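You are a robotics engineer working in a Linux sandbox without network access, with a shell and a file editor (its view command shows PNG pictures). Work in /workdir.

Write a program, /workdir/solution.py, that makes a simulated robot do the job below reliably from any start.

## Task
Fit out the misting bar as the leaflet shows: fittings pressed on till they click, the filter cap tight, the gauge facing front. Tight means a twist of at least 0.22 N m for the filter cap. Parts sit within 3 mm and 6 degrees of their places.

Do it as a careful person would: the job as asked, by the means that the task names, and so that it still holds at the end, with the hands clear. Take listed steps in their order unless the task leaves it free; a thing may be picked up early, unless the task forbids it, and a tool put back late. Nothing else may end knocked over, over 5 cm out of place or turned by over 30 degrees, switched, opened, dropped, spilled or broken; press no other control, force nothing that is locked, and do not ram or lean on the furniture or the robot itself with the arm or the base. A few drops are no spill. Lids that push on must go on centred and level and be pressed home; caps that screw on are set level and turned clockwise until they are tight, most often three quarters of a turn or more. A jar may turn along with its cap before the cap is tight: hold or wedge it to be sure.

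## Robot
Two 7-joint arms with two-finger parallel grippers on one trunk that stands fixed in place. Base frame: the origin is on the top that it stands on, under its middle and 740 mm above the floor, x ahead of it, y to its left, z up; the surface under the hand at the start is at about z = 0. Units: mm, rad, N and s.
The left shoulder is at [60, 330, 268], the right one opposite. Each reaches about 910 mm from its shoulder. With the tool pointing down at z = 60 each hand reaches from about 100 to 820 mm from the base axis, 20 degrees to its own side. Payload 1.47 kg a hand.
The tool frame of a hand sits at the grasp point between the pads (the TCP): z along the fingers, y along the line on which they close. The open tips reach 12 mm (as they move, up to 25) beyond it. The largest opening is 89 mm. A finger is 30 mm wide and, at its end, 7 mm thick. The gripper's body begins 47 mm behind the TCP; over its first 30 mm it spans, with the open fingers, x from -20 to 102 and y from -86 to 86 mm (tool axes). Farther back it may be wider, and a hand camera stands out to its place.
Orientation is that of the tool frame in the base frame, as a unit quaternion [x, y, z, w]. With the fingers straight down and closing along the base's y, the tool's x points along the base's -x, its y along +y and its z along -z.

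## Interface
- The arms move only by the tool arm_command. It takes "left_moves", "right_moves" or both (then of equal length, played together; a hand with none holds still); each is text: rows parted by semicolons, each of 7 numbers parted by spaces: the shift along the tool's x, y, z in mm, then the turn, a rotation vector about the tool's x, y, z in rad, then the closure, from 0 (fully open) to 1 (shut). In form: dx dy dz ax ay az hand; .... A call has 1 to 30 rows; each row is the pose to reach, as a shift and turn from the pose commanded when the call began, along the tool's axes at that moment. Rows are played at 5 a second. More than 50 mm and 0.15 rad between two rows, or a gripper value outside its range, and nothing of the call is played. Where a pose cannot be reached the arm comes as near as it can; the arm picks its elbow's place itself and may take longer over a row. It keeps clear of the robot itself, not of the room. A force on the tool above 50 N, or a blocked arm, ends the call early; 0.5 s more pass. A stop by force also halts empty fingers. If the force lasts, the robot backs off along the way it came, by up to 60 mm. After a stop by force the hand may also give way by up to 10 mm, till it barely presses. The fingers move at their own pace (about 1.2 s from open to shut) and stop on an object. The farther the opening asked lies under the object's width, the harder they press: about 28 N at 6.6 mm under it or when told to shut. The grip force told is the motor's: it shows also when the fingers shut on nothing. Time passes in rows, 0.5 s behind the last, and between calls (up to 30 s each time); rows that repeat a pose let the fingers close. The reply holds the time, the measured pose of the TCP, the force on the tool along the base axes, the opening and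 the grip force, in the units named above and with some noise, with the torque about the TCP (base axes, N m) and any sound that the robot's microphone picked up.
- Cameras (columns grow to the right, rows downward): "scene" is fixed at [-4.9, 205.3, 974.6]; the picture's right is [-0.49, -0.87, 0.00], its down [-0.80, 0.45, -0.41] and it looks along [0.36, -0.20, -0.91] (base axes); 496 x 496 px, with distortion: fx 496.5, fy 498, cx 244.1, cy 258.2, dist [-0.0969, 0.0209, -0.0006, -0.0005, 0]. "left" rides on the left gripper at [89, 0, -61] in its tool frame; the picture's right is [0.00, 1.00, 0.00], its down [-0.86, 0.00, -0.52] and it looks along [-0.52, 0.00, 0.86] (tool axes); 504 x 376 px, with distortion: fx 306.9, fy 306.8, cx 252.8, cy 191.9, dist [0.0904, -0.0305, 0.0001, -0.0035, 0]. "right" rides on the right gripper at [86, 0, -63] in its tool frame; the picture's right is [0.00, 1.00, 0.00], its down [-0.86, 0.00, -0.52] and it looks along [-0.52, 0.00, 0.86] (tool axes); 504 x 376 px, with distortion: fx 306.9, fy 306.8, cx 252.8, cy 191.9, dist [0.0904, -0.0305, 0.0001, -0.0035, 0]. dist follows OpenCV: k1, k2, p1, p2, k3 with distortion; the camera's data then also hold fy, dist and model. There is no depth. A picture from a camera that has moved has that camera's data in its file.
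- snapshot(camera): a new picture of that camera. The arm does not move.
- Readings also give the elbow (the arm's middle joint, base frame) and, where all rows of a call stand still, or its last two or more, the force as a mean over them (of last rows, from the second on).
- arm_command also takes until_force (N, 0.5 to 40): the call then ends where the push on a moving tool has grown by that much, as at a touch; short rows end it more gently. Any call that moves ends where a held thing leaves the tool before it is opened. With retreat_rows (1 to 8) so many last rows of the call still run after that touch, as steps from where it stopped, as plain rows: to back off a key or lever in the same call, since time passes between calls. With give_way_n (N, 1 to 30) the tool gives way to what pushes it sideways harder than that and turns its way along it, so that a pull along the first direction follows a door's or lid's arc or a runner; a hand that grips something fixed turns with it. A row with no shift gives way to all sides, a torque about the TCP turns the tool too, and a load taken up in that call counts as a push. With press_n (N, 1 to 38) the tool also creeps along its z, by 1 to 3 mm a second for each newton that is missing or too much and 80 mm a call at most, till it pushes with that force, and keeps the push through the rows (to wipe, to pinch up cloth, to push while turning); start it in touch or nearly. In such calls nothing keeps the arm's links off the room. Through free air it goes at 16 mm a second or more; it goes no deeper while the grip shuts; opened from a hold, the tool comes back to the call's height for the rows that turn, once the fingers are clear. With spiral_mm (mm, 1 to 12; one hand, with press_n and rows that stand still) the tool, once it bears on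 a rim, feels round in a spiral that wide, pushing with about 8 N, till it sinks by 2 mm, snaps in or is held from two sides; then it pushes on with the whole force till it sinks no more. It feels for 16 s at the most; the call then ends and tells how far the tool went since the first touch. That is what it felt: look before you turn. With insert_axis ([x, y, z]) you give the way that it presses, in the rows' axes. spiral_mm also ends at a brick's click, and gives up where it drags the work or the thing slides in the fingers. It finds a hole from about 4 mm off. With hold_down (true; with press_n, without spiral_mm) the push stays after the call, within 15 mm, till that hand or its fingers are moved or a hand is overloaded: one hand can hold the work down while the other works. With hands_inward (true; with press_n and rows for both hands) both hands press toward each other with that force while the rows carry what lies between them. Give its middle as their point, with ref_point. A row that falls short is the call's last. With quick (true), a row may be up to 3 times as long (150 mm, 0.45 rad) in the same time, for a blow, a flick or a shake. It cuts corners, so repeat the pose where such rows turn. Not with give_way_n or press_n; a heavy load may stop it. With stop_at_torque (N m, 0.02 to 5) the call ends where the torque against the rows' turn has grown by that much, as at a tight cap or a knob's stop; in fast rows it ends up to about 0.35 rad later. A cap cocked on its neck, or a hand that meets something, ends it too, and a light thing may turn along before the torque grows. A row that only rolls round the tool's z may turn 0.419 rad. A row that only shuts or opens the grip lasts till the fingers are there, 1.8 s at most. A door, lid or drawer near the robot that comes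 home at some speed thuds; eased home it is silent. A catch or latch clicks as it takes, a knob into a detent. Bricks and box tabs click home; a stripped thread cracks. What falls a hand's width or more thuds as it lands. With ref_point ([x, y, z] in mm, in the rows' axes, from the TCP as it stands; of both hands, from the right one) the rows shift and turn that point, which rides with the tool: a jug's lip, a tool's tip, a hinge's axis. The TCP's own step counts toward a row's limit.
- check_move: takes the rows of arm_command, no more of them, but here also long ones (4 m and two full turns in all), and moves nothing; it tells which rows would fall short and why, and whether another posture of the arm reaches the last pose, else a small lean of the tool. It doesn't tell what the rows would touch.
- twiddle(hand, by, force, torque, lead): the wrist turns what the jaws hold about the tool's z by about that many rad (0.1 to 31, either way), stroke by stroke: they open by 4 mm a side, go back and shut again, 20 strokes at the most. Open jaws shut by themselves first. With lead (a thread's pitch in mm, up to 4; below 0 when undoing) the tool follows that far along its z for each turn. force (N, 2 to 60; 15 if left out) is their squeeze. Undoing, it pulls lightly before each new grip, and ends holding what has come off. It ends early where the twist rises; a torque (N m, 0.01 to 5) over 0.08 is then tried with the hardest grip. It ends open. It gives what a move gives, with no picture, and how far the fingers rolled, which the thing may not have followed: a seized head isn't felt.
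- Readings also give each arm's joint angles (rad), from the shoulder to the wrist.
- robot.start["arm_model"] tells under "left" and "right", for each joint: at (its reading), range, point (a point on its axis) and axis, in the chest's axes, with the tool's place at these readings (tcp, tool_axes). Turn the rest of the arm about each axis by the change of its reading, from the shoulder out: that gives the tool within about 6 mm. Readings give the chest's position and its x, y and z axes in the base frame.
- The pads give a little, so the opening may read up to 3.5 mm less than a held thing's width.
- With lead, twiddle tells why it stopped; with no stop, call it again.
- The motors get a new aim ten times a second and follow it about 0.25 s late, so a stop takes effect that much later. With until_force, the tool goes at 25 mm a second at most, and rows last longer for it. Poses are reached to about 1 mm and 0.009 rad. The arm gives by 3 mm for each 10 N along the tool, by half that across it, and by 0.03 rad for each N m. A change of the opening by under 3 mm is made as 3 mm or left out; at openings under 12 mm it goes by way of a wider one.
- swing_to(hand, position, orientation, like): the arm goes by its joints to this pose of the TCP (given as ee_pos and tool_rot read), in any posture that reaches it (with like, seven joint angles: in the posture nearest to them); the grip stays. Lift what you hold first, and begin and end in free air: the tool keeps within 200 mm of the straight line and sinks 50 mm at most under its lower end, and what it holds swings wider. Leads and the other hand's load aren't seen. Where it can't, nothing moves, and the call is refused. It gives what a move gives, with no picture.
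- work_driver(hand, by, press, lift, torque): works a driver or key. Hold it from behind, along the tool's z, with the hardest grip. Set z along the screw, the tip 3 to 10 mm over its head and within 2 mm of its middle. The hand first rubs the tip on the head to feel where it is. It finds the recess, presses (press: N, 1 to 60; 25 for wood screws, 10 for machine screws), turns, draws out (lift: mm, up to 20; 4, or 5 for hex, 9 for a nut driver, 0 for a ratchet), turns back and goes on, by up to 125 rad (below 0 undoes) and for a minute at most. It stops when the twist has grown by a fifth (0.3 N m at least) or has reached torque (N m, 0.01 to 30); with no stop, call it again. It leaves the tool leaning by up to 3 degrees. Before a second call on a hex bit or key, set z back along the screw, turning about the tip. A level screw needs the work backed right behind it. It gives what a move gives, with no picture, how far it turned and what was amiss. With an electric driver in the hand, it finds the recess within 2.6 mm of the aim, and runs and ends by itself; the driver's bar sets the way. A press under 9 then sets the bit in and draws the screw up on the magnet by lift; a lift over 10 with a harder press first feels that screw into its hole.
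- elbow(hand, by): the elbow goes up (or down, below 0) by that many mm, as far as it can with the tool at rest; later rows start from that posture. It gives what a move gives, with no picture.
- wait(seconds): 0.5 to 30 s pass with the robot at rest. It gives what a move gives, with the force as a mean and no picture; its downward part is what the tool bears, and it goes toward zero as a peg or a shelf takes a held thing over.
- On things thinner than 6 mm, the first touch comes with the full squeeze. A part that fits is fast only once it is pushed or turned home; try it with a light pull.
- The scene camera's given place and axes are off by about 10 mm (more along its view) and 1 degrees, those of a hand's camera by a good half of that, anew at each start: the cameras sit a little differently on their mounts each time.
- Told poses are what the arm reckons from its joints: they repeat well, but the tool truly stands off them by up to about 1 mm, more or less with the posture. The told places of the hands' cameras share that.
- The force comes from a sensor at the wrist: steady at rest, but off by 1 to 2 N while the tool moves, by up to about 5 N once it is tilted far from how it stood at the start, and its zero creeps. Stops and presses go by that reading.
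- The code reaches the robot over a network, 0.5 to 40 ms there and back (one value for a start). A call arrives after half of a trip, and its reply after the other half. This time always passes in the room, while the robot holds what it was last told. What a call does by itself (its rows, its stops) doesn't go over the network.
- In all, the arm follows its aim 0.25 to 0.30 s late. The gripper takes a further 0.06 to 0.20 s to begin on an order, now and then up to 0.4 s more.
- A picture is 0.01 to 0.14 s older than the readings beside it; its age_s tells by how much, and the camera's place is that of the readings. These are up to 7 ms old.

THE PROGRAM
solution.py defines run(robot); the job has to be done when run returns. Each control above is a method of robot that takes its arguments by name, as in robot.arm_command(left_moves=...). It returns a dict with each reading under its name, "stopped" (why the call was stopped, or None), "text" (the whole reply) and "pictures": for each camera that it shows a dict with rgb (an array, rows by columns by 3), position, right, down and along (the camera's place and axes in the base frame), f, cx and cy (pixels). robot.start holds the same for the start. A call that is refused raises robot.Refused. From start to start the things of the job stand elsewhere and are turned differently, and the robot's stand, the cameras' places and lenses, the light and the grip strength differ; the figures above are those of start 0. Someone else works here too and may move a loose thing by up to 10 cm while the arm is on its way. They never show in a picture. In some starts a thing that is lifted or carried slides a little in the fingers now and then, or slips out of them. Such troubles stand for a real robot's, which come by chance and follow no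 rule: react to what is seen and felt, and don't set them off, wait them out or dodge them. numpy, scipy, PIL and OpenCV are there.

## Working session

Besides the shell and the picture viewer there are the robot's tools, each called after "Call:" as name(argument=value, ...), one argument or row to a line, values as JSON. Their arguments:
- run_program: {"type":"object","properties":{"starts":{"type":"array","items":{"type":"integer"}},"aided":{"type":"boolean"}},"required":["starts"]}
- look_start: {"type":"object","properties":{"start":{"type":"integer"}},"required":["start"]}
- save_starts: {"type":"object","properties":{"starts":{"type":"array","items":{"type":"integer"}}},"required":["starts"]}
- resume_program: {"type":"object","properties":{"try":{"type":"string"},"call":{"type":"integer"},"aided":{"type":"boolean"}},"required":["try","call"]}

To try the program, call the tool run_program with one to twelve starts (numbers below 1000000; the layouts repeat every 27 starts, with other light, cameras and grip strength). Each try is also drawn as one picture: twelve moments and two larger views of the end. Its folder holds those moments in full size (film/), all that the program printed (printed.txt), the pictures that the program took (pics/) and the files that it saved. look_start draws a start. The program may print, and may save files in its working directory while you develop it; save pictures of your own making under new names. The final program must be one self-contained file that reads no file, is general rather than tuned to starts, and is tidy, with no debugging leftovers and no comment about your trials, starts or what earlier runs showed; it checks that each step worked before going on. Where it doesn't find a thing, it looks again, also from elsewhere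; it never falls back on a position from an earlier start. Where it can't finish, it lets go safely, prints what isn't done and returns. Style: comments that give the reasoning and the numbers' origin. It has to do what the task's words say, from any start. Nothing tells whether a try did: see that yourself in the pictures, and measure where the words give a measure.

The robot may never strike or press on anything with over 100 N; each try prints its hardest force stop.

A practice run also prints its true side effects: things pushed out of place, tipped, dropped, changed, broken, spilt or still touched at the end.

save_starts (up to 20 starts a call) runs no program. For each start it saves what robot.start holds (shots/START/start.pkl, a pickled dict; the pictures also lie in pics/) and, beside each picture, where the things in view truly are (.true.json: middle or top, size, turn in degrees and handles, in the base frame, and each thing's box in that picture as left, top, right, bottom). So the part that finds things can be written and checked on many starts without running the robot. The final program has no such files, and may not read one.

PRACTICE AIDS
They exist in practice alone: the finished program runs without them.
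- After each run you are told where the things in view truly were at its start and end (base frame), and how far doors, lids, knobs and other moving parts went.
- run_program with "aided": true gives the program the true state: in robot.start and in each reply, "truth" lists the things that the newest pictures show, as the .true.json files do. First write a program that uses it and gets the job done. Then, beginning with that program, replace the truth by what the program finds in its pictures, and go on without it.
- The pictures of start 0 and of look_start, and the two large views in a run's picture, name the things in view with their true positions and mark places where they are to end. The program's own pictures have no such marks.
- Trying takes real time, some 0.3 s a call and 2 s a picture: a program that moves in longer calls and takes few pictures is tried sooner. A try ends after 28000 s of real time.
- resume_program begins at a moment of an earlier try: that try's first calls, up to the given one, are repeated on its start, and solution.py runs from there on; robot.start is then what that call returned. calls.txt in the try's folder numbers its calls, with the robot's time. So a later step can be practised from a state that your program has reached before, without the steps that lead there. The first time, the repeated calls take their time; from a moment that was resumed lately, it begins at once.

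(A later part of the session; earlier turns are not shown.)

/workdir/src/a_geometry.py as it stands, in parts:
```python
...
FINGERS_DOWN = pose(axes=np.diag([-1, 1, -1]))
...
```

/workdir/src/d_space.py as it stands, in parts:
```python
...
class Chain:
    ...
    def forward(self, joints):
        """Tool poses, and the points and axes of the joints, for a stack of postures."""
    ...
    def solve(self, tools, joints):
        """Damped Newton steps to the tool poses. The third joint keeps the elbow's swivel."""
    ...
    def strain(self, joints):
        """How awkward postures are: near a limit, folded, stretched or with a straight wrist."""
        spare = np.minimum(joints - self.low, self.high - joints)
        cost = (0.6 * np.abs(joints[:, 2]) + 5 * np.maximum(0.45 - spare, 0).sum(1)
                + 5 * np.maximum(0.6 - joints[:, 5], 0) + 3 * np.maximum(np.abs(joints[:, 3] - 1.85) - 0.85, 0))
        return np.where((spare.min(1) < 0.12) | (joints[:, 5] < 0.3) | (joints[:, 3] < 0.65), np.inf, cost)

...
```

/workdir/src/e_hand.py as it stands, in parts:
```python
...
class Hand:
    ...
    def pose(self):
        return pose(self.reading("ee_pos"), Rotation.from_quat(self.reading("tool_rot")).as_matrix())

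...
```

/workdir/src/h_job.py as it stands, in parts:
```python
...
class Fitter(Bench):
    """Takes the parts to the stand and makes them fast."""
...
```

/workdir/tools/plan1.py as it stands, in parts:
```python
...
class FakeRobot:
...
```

View /workdir/view/a.png

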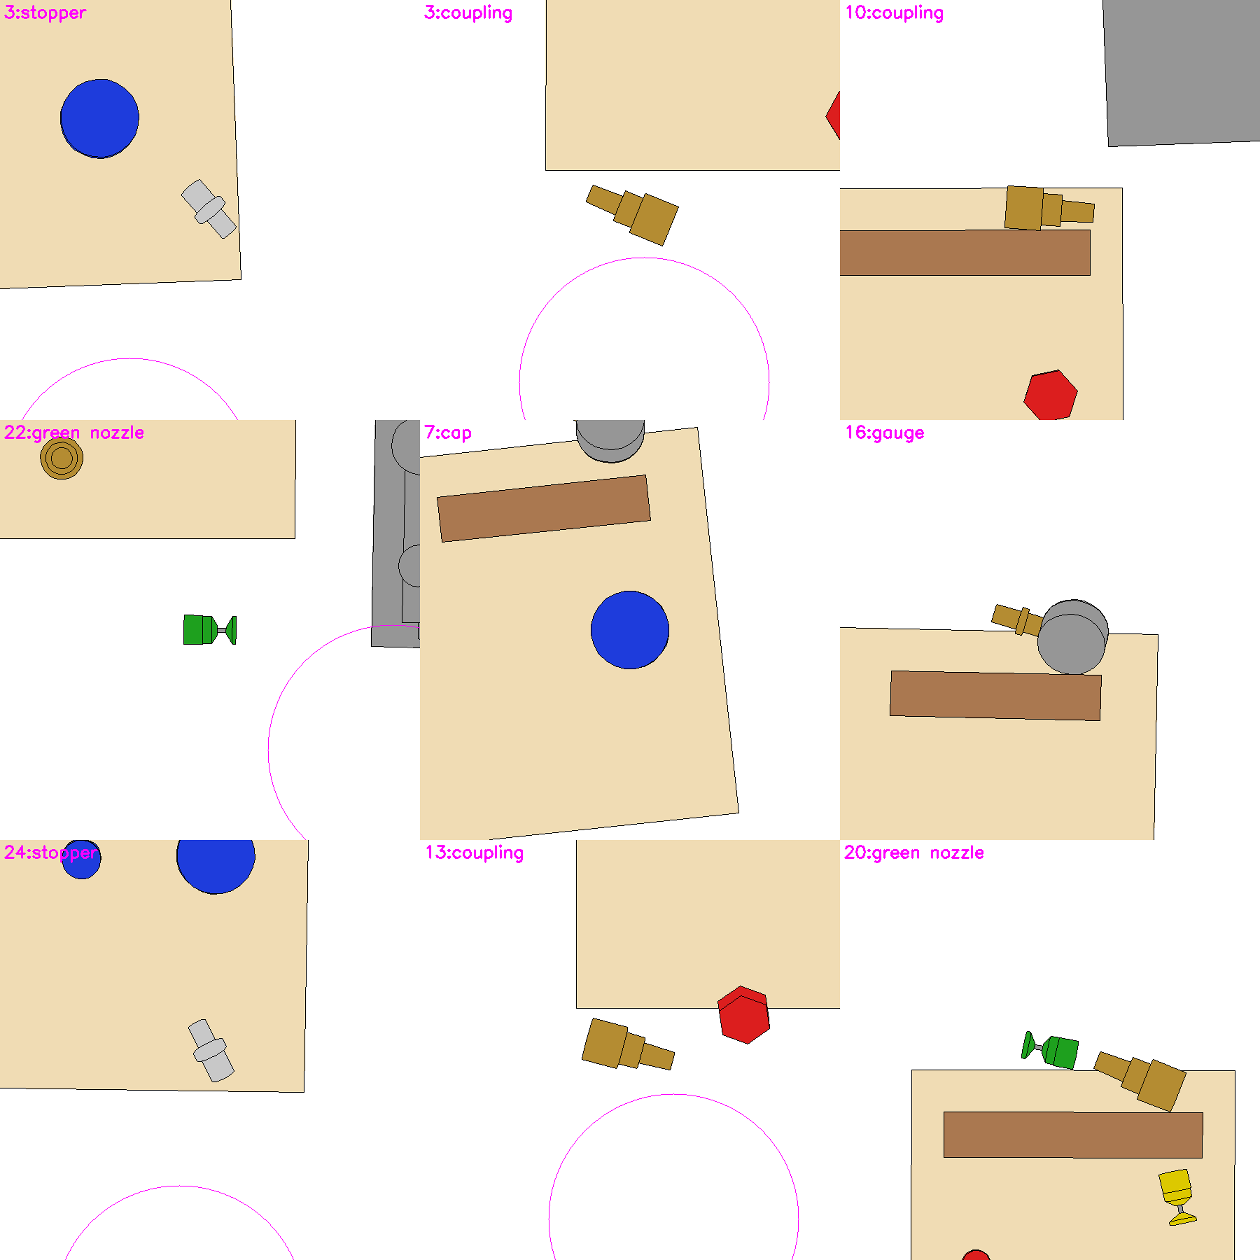

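```bash
cd /workdir && cat > /tmp/k1.py <<'EOF'
__name__='x'
exec(open('/workdir/tools/plan1.py').read())
b=Fitter(FakeRobot(7)); c=b.hands[1].chain
print(c.low,c.high); q=np.zeros((1,7)); t,p,l=c.forward(q); print(p[0]-c.shoulder,l[0],t[0])
for r in (135,160,200,235,270,300):
  for z in (30,100,220):
    T=(pose((60+r,-330,z))@FINGERS_DOWN)[None]
    q,ok=c.solve(T,np.array([[0,0,0,1.5,0,1.3,0.]])); print(r,z,q[0],ok,c.strain(q))
EOF
python3 /tmp/k1.py; cat exp/kin0.py | head -70; grep -il "check_move" exp/*.py; ls runs/00*/printed.txt; cut -c1-260 runs/005_start0/printed.txt | head -40
```

```text
[-3.05 -2.02 -3.05 -0.05 -3.05 -1.66 -3.05] [3.05 2.06 3.05 3.16 3.05 3.11 3.05]
[[   0.      0.      0.  ]
 [   0.      0.      0.  ]
 [   0.03    0.02  293.08]
 [  52.5     0.04  292.97]
 [ -25.07   -0.    635.49]
 [ -25.07   -0.    635.49]
 [-101.02    0.06  732.52]] [[ 0.  0.  1.]
 [-0.  1. -0.]
 [ 0. -0.  1.]
 [-0.  1. -0.]
 [-0.  0.  1.]
 [-0.  1. -0.]
 [ 0.  0.  1.]] [[  -1.      0.      0.    -40.97]
 [  -0.     -1.      0.   -329.92]
 [   0.      0.      1.   1150.42]
 [   0.      0.      0.      1.  ]]
135 30 [-0.   -1.4   0.    3.46  0.    1.08  3.14] [ True] [inf]
135 100 [-0.   -1.55  0.    3.29  0.    1.4   3.14] [ True] [inf]
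135 220 [-0.   -1.39  0.    2.91  0.    1.62  3.14] [ True] [inf]
160 30 [-0.   -0.86  0.    3.34  0.    0.66  3.14] [ True] [inf]
160 100 [-0.   -1.25  0.    3.23  0.    1.17  3.14] [ True] [inf]
160 220 [-0.   -1.26  0.    2.88  0.    1.51  3.14] [ True] [inf]
200 30 [-0.   -0.51  0.    3.19  0.    0.46  3.14] [ True] [inf]
200 100 [-0.   -0.89  0.    3.12  0.    0.92  3.14] [ True] [inf]
200 220 [-0.   -1.05  0.    2.82  0.    1.37  3.14] [ True] [inf]
235 30 [-0.   -0.33  0.    3.07 -0.    0.4   3.14] [ True] [inf]
235 100 [-0.   -0.67  0.    3.01  0.    0.8   3.14] [ True] [inf]
235 220 [-0.   -0.87  0.    2.75  0.    1.26  3.14] [ True] [inf]
270 30 [-0.   -0.2   0.    2.96 -0.    0.38  3.14] [ True] [inf]
270 100 [-0.   -0.49  0.    2.9   0.    0.73  3.14] [ True] [inf]
270 220 [-0.   -0.72  0.    2.67  0.    1.19  3.14] [ True] [inf]
300 30 [-0.   -0.1   0.    2.85 -0.    0.39  3.14] [ True] [inf]
300 100 [-0.   -0.36  0.    2.81  0.    0.69  3.14] [ True] [inf]
300 220 [-0.   -0.59  0.    2.6   0.    1.14  3.14] [ True] [inf]
def rotation(axis, angle):
    k=np.array([[0,-axis[2],axis[1]],[axis[2],0,-axis[0]],[-axis[1],axis[0],0]])
    a=np.asarray(angle,float)[...,None,None]
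    return np.eye(3)+np.sin(a)*k+(1-np.cos(a))*(k@k)
class Chain:
    def __init__(s,m,chest):
        s.at=np.array(m['at']); s.lo,s.hi=np.array(m['range']).T
        s.pt=np.array(m['point'])+chest; s.ax=np.array([unit(a) for a in m['axis']]); s.tcp=np.array(m['tcp'])+chest
        s.R0=Rot.from_matrix(np.array(m['tool_axes']).T).as_matrix()
    def fk(s,q):
        q=np.atleast_2d(q); n=len(q); R=np.tile(np.eye(3),(n,1,1)); p=np.tile(s.pt[0],(n,1)); P=[];A=[]
        nxt=np.vstack([s.pt[1:],s.tcp])
        for j in range(7):
            P.append(p); A.append(R@s.ax[j]); R=R@rotation(s.ax[j],q[:,j]-s.at[j]); p=p+R@(nxt[j]-s.pt[j])
        return p,R@s.R0,np.stack(P,1),np.stack(A,1)
    def ik(s,p,R,q,w=np.ones(7),iters=30):
        q=np.array(np.atleast_2d(q),float)
        for _ in range(iters):
            p1,R1,P,A=s.fk(q)
            e=np.c_[(p-p1)/300,Rot.from_matrix(R@R1.transpose(0,2,1)).as_rotvec()]
            if abs(e).max()<2e-4: break
            J=np.concatenate([np.cross(A,p1[:,None]-P)/300,A],2).transpose(0,2,1)*w
            d=(J.transpose(0,2,1)@np.linalg.solve(J@J.transpose(0,2,1)+1e-3*np.eye(6),e[...,None]))[...,0]*w
            q+=d*np.minimum(1,0.5/np.maximum(abs(d).max(1,keepdims=True),1e-9))
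        return q,abs(e).max(1)<2e-3
    def postures(s,p,R):
        side=np.sign(s.pt[0,1]); az=np.arctan2(p[1]-s.pt[0,1],p[0]-s.pt[0,0])
        j3=np.linspace(-1.2,1.2,9); q=np.zeros((9,7)); q[:,0]=-side*az-0.6*j3; q[:,1]=0; q[:,2]=j3; q[:,3]=1.9; q[:,5]=1.4
        return q
    def best(s,p,R,near=None):
        sg=s.fk(np.zeros(7))[3][0,0,2]
        w=p-R[:,2]*247; az=np.arctan2(w[1]-s.pt[0,1],w[0]-s.pt[0,0])
        j3=np.linspace(-1.2,1.2,13); q=np.zeros((13,7)); q[:,0]=sg*az-0.6*j3; q[:,2]=j3; q[:,3]=1.9; q[:,5]=1.4
        q,ok=s.ik(p,R,q,np.array([1,1,0,1,1,1,1.]),50)
        q[:,[0,2,4,6]]=(q[:,[0,2,4,6]]+np.pi)%(2*np.pi)-np.pi
        m=np.minimum(q-s.lo,s.hi-q); cost=abs(q[:,2])+5*np.maximum(0.5-q[:,5],0)+3*np.maximum(0.45-m,0).sum(1)+100*(~ok)+100*(m.min(1)<0.03)
        k=cost.argmin(); return q[k] if cost[k]<100 else None
def swing(b,h,p,R,fix=True):
    c=Chain(b.r.start['arm_model'][h],np.array([0,0,268.])) if not hasattr(b,'ch') else b.ch[h]
    p=np.asarray(p,float); q=c.best(p,R)
    if q is None: print('no ik',p); return False
    t0=time.time(); s0=b.last['t']; q0=np.array(b.last[h+'_joint angles'])
    try: b.last=b.r.swing_to(hand=h,position=list(p),orientation=list(Rot.from_matrix(R).as_quat()),like=list(q))
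    except b.r.Refused as e: print('refused',e,p,q); return False
    if VERB: print('swing',h,'dq %.2f'%abs(q-q0).max(),'sim %.1f real %.1f'%(b.last['t']-s0,time.time()-t0),'qerr',abs(np.array(b.last[h+'_joint angles'])-q).max().round(3),'perr',np.array(b.last[h+'_ee_pos'])-p,b.last['stopped'])
    return True
VERB=True
def extra(r):
    return {k:v for k,v in r.items() if not k.startswith(('left_','right_','chest','left j','right j')) and k not in('text','pictures','truth','t') and v is not None}
def st(b,h,tag=''):
    r=b.last; print(tag,'p',np.array(r[h+'_ee_pos']),'F',np.array(r[h+'_contact_force']),'T',np.array(r[h+'_wrist_torque']),'gap',r[h+'_finger_gap'],r[h+'_gripper_force'],extra(r))
def rel(b,h,d,w=(0,0,0),n=1,hold=0,grip=None,**kw):
    if grip is not None: b.grip[h]=grip
    R=b.pose(h)[1]; d=R.T@np.asarray(d,float); w=R.T@np.asarray(w,float)
    rows=['%.2f %.2f %.2f %.4f %.4f %.4f %.3f'%(*(d*t),*(w*t),b.grip[h]) for t in [(k+1)/n for k in range(n)]+[1]*hold]
    b.last=b.r.arm_command(**{h+'_moves':';'.join(rows)},**kw); return b.last
def clo(gap): return 1-gap/88.8
def tr(r,name):
    for t in r.get('truth',[]):
        if t['name']==name: return t['centre'],t['yaw'],t['tilt']
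exp/e3.py
exp/e4.py
runs/004_start0/printed.txt
runs/005_start0/printed.txt
runs/006_start0/printed.txt
runs/007_start0/printed.txt
runs/008_start0/printed.txt
runs/009_start0/printed.txt
/workdir/runs/005_start0 ['Refused', 'start']
dict_keys(['misting bar stand', 'filter screen', 'red riser pipe', 'red mist nozzle', 'yellow riser pipe', 'yellow mist nozzle', 'green riser pipe', 'green mist nozzle', 'filter cap', 'pressure gauge', 'end stopper', 'tap grip', 'hose coupling', 'leaflet', 'wa
t: 1.2
left_ee_pos: [353.1, 298.0, 349.0]
left_tool_rot: [-0.001, 1.0, -0.002, 0.0]
left_contact_force: [0.1, 0.1, -0.2]
left_wrist_torque: [-0.01, 0.01, 0.0]
left_finger_gap: 88.8
left_gripper_force: 0.0
left_joint angles: [1.22, -0.906, -0.653, 2.208, -0.501, 1.705, -2.436]
left_elbow: [18.8, 533.1, 481.9]
right_ee_pos: [379.5, -29.5, 380.0]
right_tool_rot: [0.0, 1.0, 0.0, 0.0]
right_contact_force: [0.1, 0.0, -0.1]
right_wrist_torque: [0.01, 0.02, 0.0]
right_finger_gap: 88.8
right_gripper_force: 0.0
right_joint angles: [0.457, -0.126, 0.274, 1.737, 0.033, 1.525, -2.416]
right_elbow: [66.1, -311.1, 565.1]
right joints allow a turn about the tool's z of: [5.411, -0.524]
chest position: [-0.0, -0.1, 267.9]
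chest axes: [[1.0, 0.0, 0.0], [0.0, 1.0, 0.0], [0.0, 0.0, 1.0]]
{'stopped': None, 't': 1.2, 'left_ee_pos': [353.1, 298.0, 349.0], 'left_tool_rot': [-0.001, 1.0, -0.002, 0.0], 'left_contact_force': [0.1, 0.1, -0.2], 'left_wrist_torque': [-0.01, 0.01, 0.0], 'left_finger_gap': 88.8, 'left_gripper_force': 0.0, 'left_joint angl
[518.22 106.34 287.91] [518.6, 107.4, 288.0] 3.1 1.288086175918579 0.5878987312316895
[529.4  -23.18 288.3 ] [528.9, -23.9, 287.4] 4.6 1.001647710800171 0.43418097496032715
[ 540.58 -152.7   288.69] [540.4, -153.0, 289.3] 6.2 1.130819320678711 0.7911767959594727
[ 496.45 -156.71  222.09] [496.2, -156.0, 221.8] 7.4 0.8340723514556885 0.43752479553222656
[485.27 -27.19 221.7 ] [486.3, -27.3, 222.7] 8.8 1.0975010395050049 0.4727652072906494
[474.08 102.33 221.3 ] [473.8, 102.6, 220.9] 10.2 1.0554296970367432 0.4251899719238281
[438.22  99.07 167.19] [438.1, 98.8, 166.4] 11.4 0.90572190284729 0.6092302799224854
[449.41 -30.45 167.58] [449.3, -30.7, 168.0] 12.9 0.9600474834442139 0.4099137783050537
[ 460.59 -159.97  167.97] [460.9, -160.5, 168.2] 14.4 1.000004768371582 0.4586203098297119
taken
{'stopped': None, 'taken': '', 'pictures': ['right']}
```

```bash
cd /workdir && cat exp/e3.py exp/e4.py; for r in 006 007 008 009; do echo == $r; cut -c1-330 runs/${r}_start0/printed.txt | head -50; done | head -150
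```

```text
def run(robot):
    b=Bot(robot)
    b.move('left',[300,200,380],down(-np.pi/2+0.0))
    P=np.array([300,200,380.])
    # horizontal camera looking along +y, picture upright
    def cam(eye,tgt,tag):
        p,R=b.look('right',np.array(eye,float),tgt,np.array([0,0,1.]))
        try:
            r=robot.swing_to(hand='right',position=list(p),orientation=list(Rot.from_matrix(R).as_quat())); b.last=r
        except robot.Refused as e: print('refused',e)
        b.move('right',p,R,hold=2); print(tag,p,b.last['right_ee_pos'],b.last['right_joint angles']); b.snap('right',tag)
    b.move('right',[330,-100,420])
    cam([300,-170,440],[300,200,480],'front far')
    cam([300,-50,400],[300,200,425],'front')
    for g in (0.25,0.5,0.65,0.8,1.0):
        b.move('left',P,grip=g,hold=6); b.snap('right','g%.2f'%g); b.snap('left','g%.2f'%g); print(g,b.last['left_finger_gap'],b.last['left_gripper_force'])
    b.move('left',P,down(np.pi/2-0.0) if False else down(-np.pi),hold=2); b.snap('right','side shut')
    b.move('left',P,grip=0,hold=6); b.snap('right','side open'); b.snap('left','open')
    cam([300,-170,440],[300,200,480],'side far')
    b.move('left',P,down(-1.5*np.pi),hold=2); b.snap('right','back far')
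    cam([300,0,375],[300,200,390],'back near')
    b.move('left',P,grip=0.8,hold=6); b.snap('right','back near')
    b.move('left',P,down(-1.25*np.pi),grip=0.5,hold=6); b.snap('right','diag near')
    b.move('left',P,down(-np.pi),grip=0.8,hold=6); b.snap('right','side near')
    for args in ({'left_moves':'0 0 300 0 0 0 0'},{'left_moves':'200 130 360 0 0 0 0'},{'left_moves':'-190 -130 360 0 0 0 0'}):
        r=robot.check_move(**args); print({k:v for k,v in r.items()})
    b.save()
def run(robot):
    b=Bot(robot)
    P=np.array([330,200,380.])
    def cam(eye,tgt,tag):
        p,R=b.look('right',np.array(eye,float),tgt,np.array([0,0,1.]))
        swing(b,'right',p,R); b.snap('right',tag)
    swing(b,'left',P,down(np.pi/2)); print(b.last['text'])
    b.move('right',[330,-100,420])
    cam([330,-170,440],[330,200,480],'camside far')
    swing(b,'left',P,down(np.pi)); b.snap('right','side far')
    cam([330,-30,400],[330,200,425],'side')
    b.move('left',P,grip=0.8,hold=6); b.snap('right','side .8')
    cam([330,30,365],[330,200,365],'side near')
    swing(b,'left',P,down(np.pi/2+0.0)); b.snap('right','front near')
    swing(b,'left',P,down(0.75*np.pi)); b.snap('right','diag near')
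    swing(b,'left',P,down(-np.pi/2)); b.snap('right','back near')
    b.move('left',P,grip=1,hold=6); b.snap('right','back shut')
    b.move('left',P,grip=0.5,hold=6); b.snap('right','back .5')
    b.move('left',P,grip=0,hold=6); b.snap('right','back open')
    swing(b,'left',[330,330,330],down(0))
    cam([300,-330,300],[0,0,200],'pole')
    cam([0,-600,300],[0,0,300],'pole')
    swing(b,'right',[330,-330,330],down(0))
    # how near do the hands get to the robot's own body
    for h,sy in (('left',1),('right',-1)):
        for tgt in ([166,338*sy],[180,300*sy],[200,330*sy],[173,258*sy],[145,251*sy],[134,442*sy],[120,0],[100,30*sy],[150,0]):
            out=[]
            for yaw in (0,1,2,3,4,5,6,7):
                R=down(yaw*np.pi/4); p=np.array([*tgt,10.])
                p0,R0=b.pose(h); d=R0.T@(p-p0); w=Rot.from_matrix(R0.T@R).as_rotvec()
                t=robot.check_move(**{h+'_moves':'%.1f %.1f %.1f %.4f %.4f %.4f 0.6'%(*d,*w)})['text']
                out.append('ok' if 'every row' in t else 'other' if 'another posture of the arm reaches' in t else 'NO')
                if out[-1]=='NO': last=t
            print(h,tgt,out)
        break
    print(last)
    b.save()
== 006
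all [294.6  -33.   314.54] [0.3  0.4  0.66] [0.478, -0.072, 0.22, 1.866, 0.304, 1.7, -2.461]
top [277.    -4.94 194.99] [-0.3  -0.26 -0.49] [-0.176, 0.719, 1.576, 1.948, -0.716, 1.751, -3.061]
top [360.     6.45 128.35] [-0.6   0.35 -0.25] [-0.038, 1.094, 1.489, 1.747, -1.07, 1.923, -3.058]
top [280.     6.45 128.35] [ 0.   -0.25  0.75] [-0.04, 1.079, 1.555, 1.915, -0.979, 1.887, -2.875]
top [200.     6.45 128.35] [-0.2  -0.35 -0.15] [0.023, 1.073, 1.593, 2.028, -0.89, 1.843, -2.695]
side [200.   -85.06 134.93] [0.   0.86 0.27] [-1.031, 1.58, 1.991, 2.875, -1.234, 1.456, -2.852]
side [280.   -85.06 134.93] [ 0.6  -1.34 -0.13] [-1.049, 1.585, 1.908, 2.702, -1.295, 1.484, -3.037]
side [360.   -85.06 134.93] [-30.8    1.16   0.97] [-0.82, 2.056, 2.002, 2.557, -1.527, 1.967, -3.065]
screen [ 267.  -212.8  116.3] [ 50.2 108.1  16.4] [-0.895, 2.066, 1.997, 2.621, -1.499, 1.986, -3.065]
screen [ 296.07 -188.42  102.33] [-0.97  0.02  0.87] [-1.025, 1.602, 1.81, 2.445, -1.058, 1.909, -1.965]
cap [ 332.67 -348.     83.48] [ 0.63 -0.1  -0.88] [-1.557, 1.696, 1.784, 2.45, -1.169, 2.021, -2.143]
stopper [ 257.36 -376.26   65.45] [-0.16  0.66  0.05] [-2.03, 1.705, 1.689, 2.653, -1.089, 1.913, -1.888]
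gauge [ 351.27 -354.09  133.66] [-0.57  0.29 -0.76] [-2.068, 1.744, 1.995, 2.944, -1.459, 1.63, -2.19]
gauge [ 372.1  -345.05  137.3 ] [0.5  0.25 0.6 ] [-1.721, 1.398, 2.0, 2.66, -1.253, 1.681, -1.124]
gauge [ 381.91 -329.27  133.66] [-0.11  0.07  0.14] [-1.504, 1.093, 1.92, 2.525, -1.147, 1.672, -0.405]
gauge [ 418.58 -361.16  128.35] [ 0.22 -0.24 -0.85] [-1.297, 1.485, 1.77, 1.995, -0.998, 2.039, -2.194]
all [327.6  260.   304.54] [ 0.2  -0.1  -0.14] [1.414, -0.625, -0.946, 2.098, -0.227, 1.826, -2.492]
risers [339.14 320.   172.94] [-0.14 -0.1   0.26] [0.836, -1.267, -0.794, 2.95, -0.988, 1.161, -2.375]
rednoz [363.49 242.    71.36] [-0.19 -0.8   1.94] [2.084, -0.524, -1.834, 2.327, -0.37, 1.211, -2.567]
redriser [367.07 152.75  67.36] [-0.47 -0.35  0.44] [2.548, -0.696, -1.93, 2.136, -0.555, 1.365, -2.679]
tap [420.7  152.    82.79] [-0.8   0.5  -0.49] [2.131, -0.387, -1.684, 2.435, -0.56, 0.764, -2.276]
tap [455.49 152.    61.36] [ 0.61 -0.5   0.74] [2.601, -0.813, -2.094, 1.866, -0.456, 1.34, -2.41]
side [277.    35.06 134.93] [ 0.6   0.34 -0.03] [2.196, -1.178, -1.288, 2.616, -1.155, 1.127, -3.021]
side [370.    35.06 134.93] [-12.2   -1.06   0.47] [2.513, -2.018, -1.134, 2.389, -1.613, 1.946, -3.06]
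side [194.63  26.25 137.62] [-0.13  0.15 -0.72] [2.552, -1.641, -1.196, 2.646, -1.326, 1.66, -2.817]
coupling [165.97 218.12  66.36] [-0.77  0.58 -0.56] [2.426, -1.44, -1.351, 2.857, -1.108, 1.974, -2.704]
== 007
front far [300.   -77.04 492.63] [300.6, -77.6, 492.4] [0.14, -0.805, 0.009, 2.361, 1.134, 1.443, 1.644]
front [300.    43.38 451.88] [299.8, 43.4, 451.9] [0.206, -0.682, 0.328, 2.372, 1.354, 1.117, 1.628]
0.25 66.9 0.2
0.5 44.0 0.1
0.65 30.8 0.0
0.8 17.9 0.1
1.0 0.0 22.6
side far [300.   -77.04 492.63] [299.6, -76.6, 492.6] [0.155, -0.805, 0.003, 2.36, 1.129, 1.436, 1.651]
back near [300.    94.64 424.55] [300.2, 94.8, 424.4] [0.209, -0.571, 0.483, 2.328, 1.419, 0.967, 1.606]
{'stopped': None, 'text': "left hand would fall short: row 1 (row 1: the arm would meet the robot's body; short by 243.0 mm and 0.0 rad; another posture of the arm reaches the last pose)", 'left hand would fall short': "row 1 (row 1: the arm would meet the robot's body; short by 243.0 mm and 0.0 rad; another posture of the arm r
{'stopped': None, 'text': "left hand would fall short: row 1 (row 1: the arm would meet the robot's body; short by 432.0 mm and 0.0 rad; another posture of the arm reaches the last pose)", 'left hand would fall short': "row 1 (row 1: the arm would meet the robot's body; short by 432.0 mm and 0.0 rad; another posture of the arm r
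{'stopped': None, 'text': 'every row is in reach', 'every row is in reach': '', 'pictures': {}}
== 008
swing left dq 1.31 sim 2.3 real 1.6 qerr 0.005 perr [-0.2 -0.3  0.2] None
t: 2.3
left_ee_pos: [329.8, 199.7, 380.2]
left_tool_rot: [0.708, -0.706, -0.001, -0.001]
left_contact_force: [0.2, 0.3, 0.1]
left_wrist_torque: [-0.05, 0.03, -0.01]
left_finger_gap: 88.8
left_gripper_force: 0.0
left_joint angles: [0.45, -0.581, 0.0, 2.129, -0.002, 1.593, -1.117]
left_elbow: [-45.0, 381.0, 541.9]
right_ee_pos: [461.9, -29.0, 354.1]
right_tool_rot: [0.0, 1.0, 0.0, 0.0]
right_contact_force: [0.0, 0.0, 0.0]
right_wrist_torque: [0.0, 0.0, 0.0]
right_finger_gap: 88.8
right_gripper_force: 0.2
right_joint angles: [0.422, 0.091, 0.234, 1.574, -0.021, 1.478, -2.484]
right_elbow: [124.9, -286.9, 555.2]
chest position: [-0.0, -0.1, 267.9]
chest axes: [[1.0, 0.0, 0.0], [0.0, 1.0, 0.0], [0.0, 0.0, 1.0]]
swing right dq 4.12 sim 5.4 real 3.7 qerr 0.011 perr [0.2  0.24 0.27] None
swing left dq 1.57 sim 2.6 real 1.7 qerr 0.028 perr [-0.3 -0.2 -0.1] None
swing right dq 0.59 sim 1.4 real 1.0 qerr 0.024 perr [0.1  0.07 0.02] None
swing right dq 0.21 sim 1.0 real 0.7 qerr 0.006 perr [ 0.4   0.52 -0.13] None
swing left dq 1.56 sim 2.6 real 1.6 qerr 0.008 perr [-0.3 -0.2 -0.5] None
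swing left dq 0.78 sim 1.7 real 1.1 qerr 0.028 perr [-0.2 -0.2  0.2] None
swing left dq 2.37 sim 3.4 real 2.4 qerr 0.065 perr [-0.1 -0.1 -0.2] None
swing left dq 1.42 sim 2.5 real 2.0 qerr 0.01 perr [ 0.4  0.2 -0.5] None
swing right dq 1.35 sim 2.3 real 1.8 qerr 0.009 perr [-0.59 -0.47  0.05] None
swing right dq 1.48 sim 2.6 real 2.1 qerr 0.058 perr [-0.1   0.22 -0.03] None
swing right dq 2.69 sim 3.8 real 2.8 qerr 0.012 perr [ 0.2  0.  -0.3] None
left [166, 338] ['NO', 'NO', 'NO', 'NO', 'NO', 'NO', 'NO', 'NO']
left [180, 300] ['NO', 'NO', 'NO', 'NO', 'NO', 'NO', 'NO', 'NO']
left [200, 330] ['NO', 'other', 'NO', 'other', 'other', 'other', 'NO', 'other']
left [173, 258] ['NO', 'NO', 'NO', 'other', 'other', 'NO', 'NO', 'NO']
left [145, 251] ['NO', 'NO', 'NO', 'NO', 'NO', 'NO', 'NO', 'NO']
left [134, 442] ['NO', 'NO', 'NO', 'NO', 'NO', 'other', 'other', 'NO']
left [120, 0] ['NO', 'other', 'NO', 'other', 'other', 'ok', 'NO', 'ok']
left [100, 30] ['NO', 'other', 'NO', 'NO', 'other', 'ok', 'NO', 'NO']
left [150, 0] ['other', 'other', 'other', 'other', 'other', 'ok', 'ok', 'ok']
left hand would fall short: row 1 (row 1: the arm would meet the robot's body; short by 85.0 mm and 0.14 rad; no clear posture reaches the last pose from here; it does with the tool turned by [-0.192, 0.192, 0.0] rad about the base axes)
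== 009
touch 88 p [260.3 109.4  13.1] F [-0.3  0.   0.5] T [ 0.   -0.02  0.  ] gap 88.8 0.0 {'stopped': "stopped in row 20 (left hand): the force on the tool changed by as much as was asked; the commanded pose now lies on the row's line, as far along as the tool got", 'stopped in row 20 (left hand)': "the force on the tool changed by a
   more p [260.5 109.3  13. ] F [-0.2  0.7  2.6] T [-0.07 -0.04  0.02] gap 88.8 0.6 {}
touch 60 p [259.9 110.1  22.1] F [ 0.2 -0.3  0.1] T [ 0.04  0.02 -0.01] gap 59.9 0.2 {'stopped': "stopped in row 12 (left hand): the force on the tool changed by as much as was asked; the commanded pose now lies on the row's line, as far along as the tool got", 'stopped in row 12 (left hand)': "the force on the tool changed by a
   more p [260. 110.  22.] F [-0.7  0.7  2.9] T [ 0.01 -0.01 -0.01] gap 59.9 0.2 {}
touch 40 p [260.3 109.8  25.2] F [-0.2  0.   0.5] T [-0.02  0.01  0.  ] gap 40.0 0.1 {'stopped': "stopped in row 9 (left hand): the force on the tool changed by as much as was asked; the commanded pose now lies on the row's line, as far along as the tool got", 'stopped in row 9 (left hand)': "the force on the tool changed by as 
   more p [259.8 110.1  25.1] F [0.2 0.5 2.8] T [-0.04 -0.1   0.01] gap 40.0 0.4 {}
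touch 20 p [259.8 110.4  26.1] F [ 0.   0.  -0.2] T [-0.03 -0.01  0.  ] gap 19.9 0.1 {'stopped': "stopped in row 8 (left hand): the force on the tool changed by as much as was asked; the commanded pose now lies on the row's line, as far along as the tool got", 'stopped in row 8 (left hand)': "the force on the tool changed by as 
   more p [259.9 110.4  26. ] F [-0.8  0.8  2.7] T [-0.02 -0.04  0.  ] gap 19.9 0.1 {}
touch 0 p [260.  110.   25.2] F [-0.2 -0.1  0.3] T [ 0.02 -0.03  0.  ] gap 0.0 22.8 {'stopped': "stopped in row 10 (left hand): the force on the tool changed by as much as was asked; the commanded pose now lies on the row's line, as far along as the tool got", 'stopped in row 10 (left hand)': "the force on the tool changed by as
   more p [260.  110.   25.1] F [-0.9  0.6  3.2] T [ 0.03 -0.01  0.  ] gap 0.0 23.3 {}
grip p [390.1 289.8 110.4] F [-0.2  0.   0. ] T [-0.01 -0.02  0.  ] gap 16.8 28.1 {}
lift p [390.8 290.4 140.5] F [ 0.  -0.3 -0.3] T [ 0.03  0.   -0.01] gap 16.8 28.3 {}
over 3.0 p [258.6 -68.9 155.6] F [0.1 0.2 0. ] T [-0.03  0.02  0.  ] gap 16.8 27.8 {}
  touch p [259.  -69.  153.2] F [-0.1 -0.1  0.4] T [-0.01  0.01  0.  ] gap 16.8 28.1 {'stopped': "stopped in row 6 (left hand): the force on the tool changed by as much as was asked; the commanded pose now lies on the row's line, as far along as the tool got", 'stopped in row 6 (left hand)': "the force on the tool changed by as 
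over 2.0 p [258.8 -68.4 155.3] F [ 0.  -0.1 -0.2] T [0.   0.01 0.  ] gap 16.8 27.6 {}
  touch p [259.  -68.5 153.3] F [-0.2 -0.2  0.6] T [0.03 0.01 0.  ] gap 16.8 28.7 {'stopped': "stopped in row 6 (left hand): the force on the tool changed by as much as was asked; the commanded pose now lies on the row's line, as far along as the tool got", 'stopped in row 6 (left hand)': "the force on the tool changed by as muc
over 1.5 p [257.8 -67.8 154.9] F [0.  0.3 0.1] T [-0.05  0.01  0.  ] gap 16.8 27.6 {}
  touch p [257.9 -68.1 151.8] F [-0.3 -0.3  0.2] T [-0.04  0.04  0.  ] gap 16.8 27.5 {'stopped': "stopped in row 6 (left hand): the force on the tool changed by as much as was asked; the commanded pose now lies on the row's line, as far along as the tool got", 'stopped in row 6 (left hand)': "the force on the tool changed by as 
over 1.0 p [258.3 -67.5 154.7] F [-0.2 -0.3  0. ] T [ 0.04 -0.03  0.01] gap 16.8 27.9 {}
  touch p [258.  -68.2 151.9] F [-0.4 -0.5 -0.1] T [-0.01  0.01  0.  ] gap 16.8 27.9 {'stopped': "stopped in row 6 (left hand): the force on the tool changed by as much as was asked; the commanded pose now lies on the row's line, as far along as the tool got", 'stopped in row 6 (left hand)': "the force on the tool changed by as 
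over 0.0 p [256.9 -67.2 155.1] F [-0.1 -0.3 -0.2] T [ 0.03 -0.01  0.  ] gap 16.8 27.8 {}
  touch p [256.5 -67.7 138.3] F [ 0.2 -0.3  0.7] T [-0.01  0.02  0.  ] gap 16.8 28.3 {'stopped': "stopped in row 19 (left hand): the force on the tool changed by as much as was asked; the commanded pose now lies on the row's line, as far along as the tool got", 'stopped in row 19 (left hand)': "the force on the tool changed by a
step p [256.6 -67.9 138.2] F [0.1 0.2 2.7] T [0.   0.04 0.  ] gap 16.8 28.5 {}
step p [257.  -67.8 138.2] F [-0.6 -0.4  4.1] T [0.03 0.06 0.  ] gap 16.8 27.9 {}
step p [257.  -68.2 138.2] F [-1.   0.7  6.3] T [0.12 0.06 0.  ] gap 16.8 28.0 {}
step p [256.9 -68.  138.2] F [-0.9  0.6  7.7] T [0.08 0.05 0.  ] gap 16.8 27.7 {}
step p [256.9 -68.  138.2] F [-1.2  1.1  9.4] T [0.09 0.08 0.  ] gap 16.8 27.6 {}
step p [257.  -68.2 138.2] F [-1.4  2.  11.3] T [0.11 0.13 0.  ] gap 16.8 28.5 {}
step p [257.1 -68.6 138.1] F [-1.8  2.2 12.8] T [0.16 0.12 0.  ] gap 16.8 28.1 {}
step p [257.2 -69.3 138.1] F [-2.1  2.6 14.3] T [0.14 0.14 0.  ] gap 16.8 28.0 {}
step p [257.2 -69.3 138. ] F [-2.1  2.2 14.2] T [0.18 0.14 0.  ] gap 16.8 28.2 {}
step p [257.4 -69.7 137.9] F [-2.4  2.5 17.1] T [0.1  0.14 0.  ] gap 16.8 27.7 {}
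step p [258.  -70.4 137.8] F [-2.4  2.2 16.8] T [0.13 0.17 0.  ] gap 16.8 28.0 {}
step p [258.  -70.8 137.6] F [-2.3  1.5 17.9] T [0.06 0.17 0.  ] gap 16.8 28.1 {}
step p [258.1 -71.1 137.5] F [-2.5  1.5 19.6] T [0.1  0.18 0.  ] gap 16.8 27.5 {}
step p [258.3 -71.7 137.3] F [-2.6  1.8 21. ] T [0.07 0.22 0.  ] gap 16.8 27.9 {}
step p [257.5 -71.  136.8] F [-3.8  4.6 23.5] T [0.01 0.12 0.04] gap 16.8 27.8 {'heard': 'snap'}
step p [257.6 -71.  136.8] F [-4.1  4.4 24.2] T [0.06 0.13 0.01] gap 16.8 28.0 {}
([257.0, -70.0, 88.0], -90.0, 2)
open p [256.1 -69.  136.4] F [0.3 0.  0.1] T [0.   0.05 0.01] gap 35.3 0.0 {}
([256.0, -68.0, 88.0], -90.0, 0) ([277.0, -33.0, 37.0], 179.0, 0)
```

```bash
cd /workdir; wc -l src/*.py
```

```text
  127 src/a_geometry.py
  233 src/b_kit.py
  441 src/c_vision.py
  217 src/d_space.py
  191 src/e_hand.py
  161 src/f_bench.py
  156 src/g_plan.py
  429 src/h_job.py
 1955 total
```

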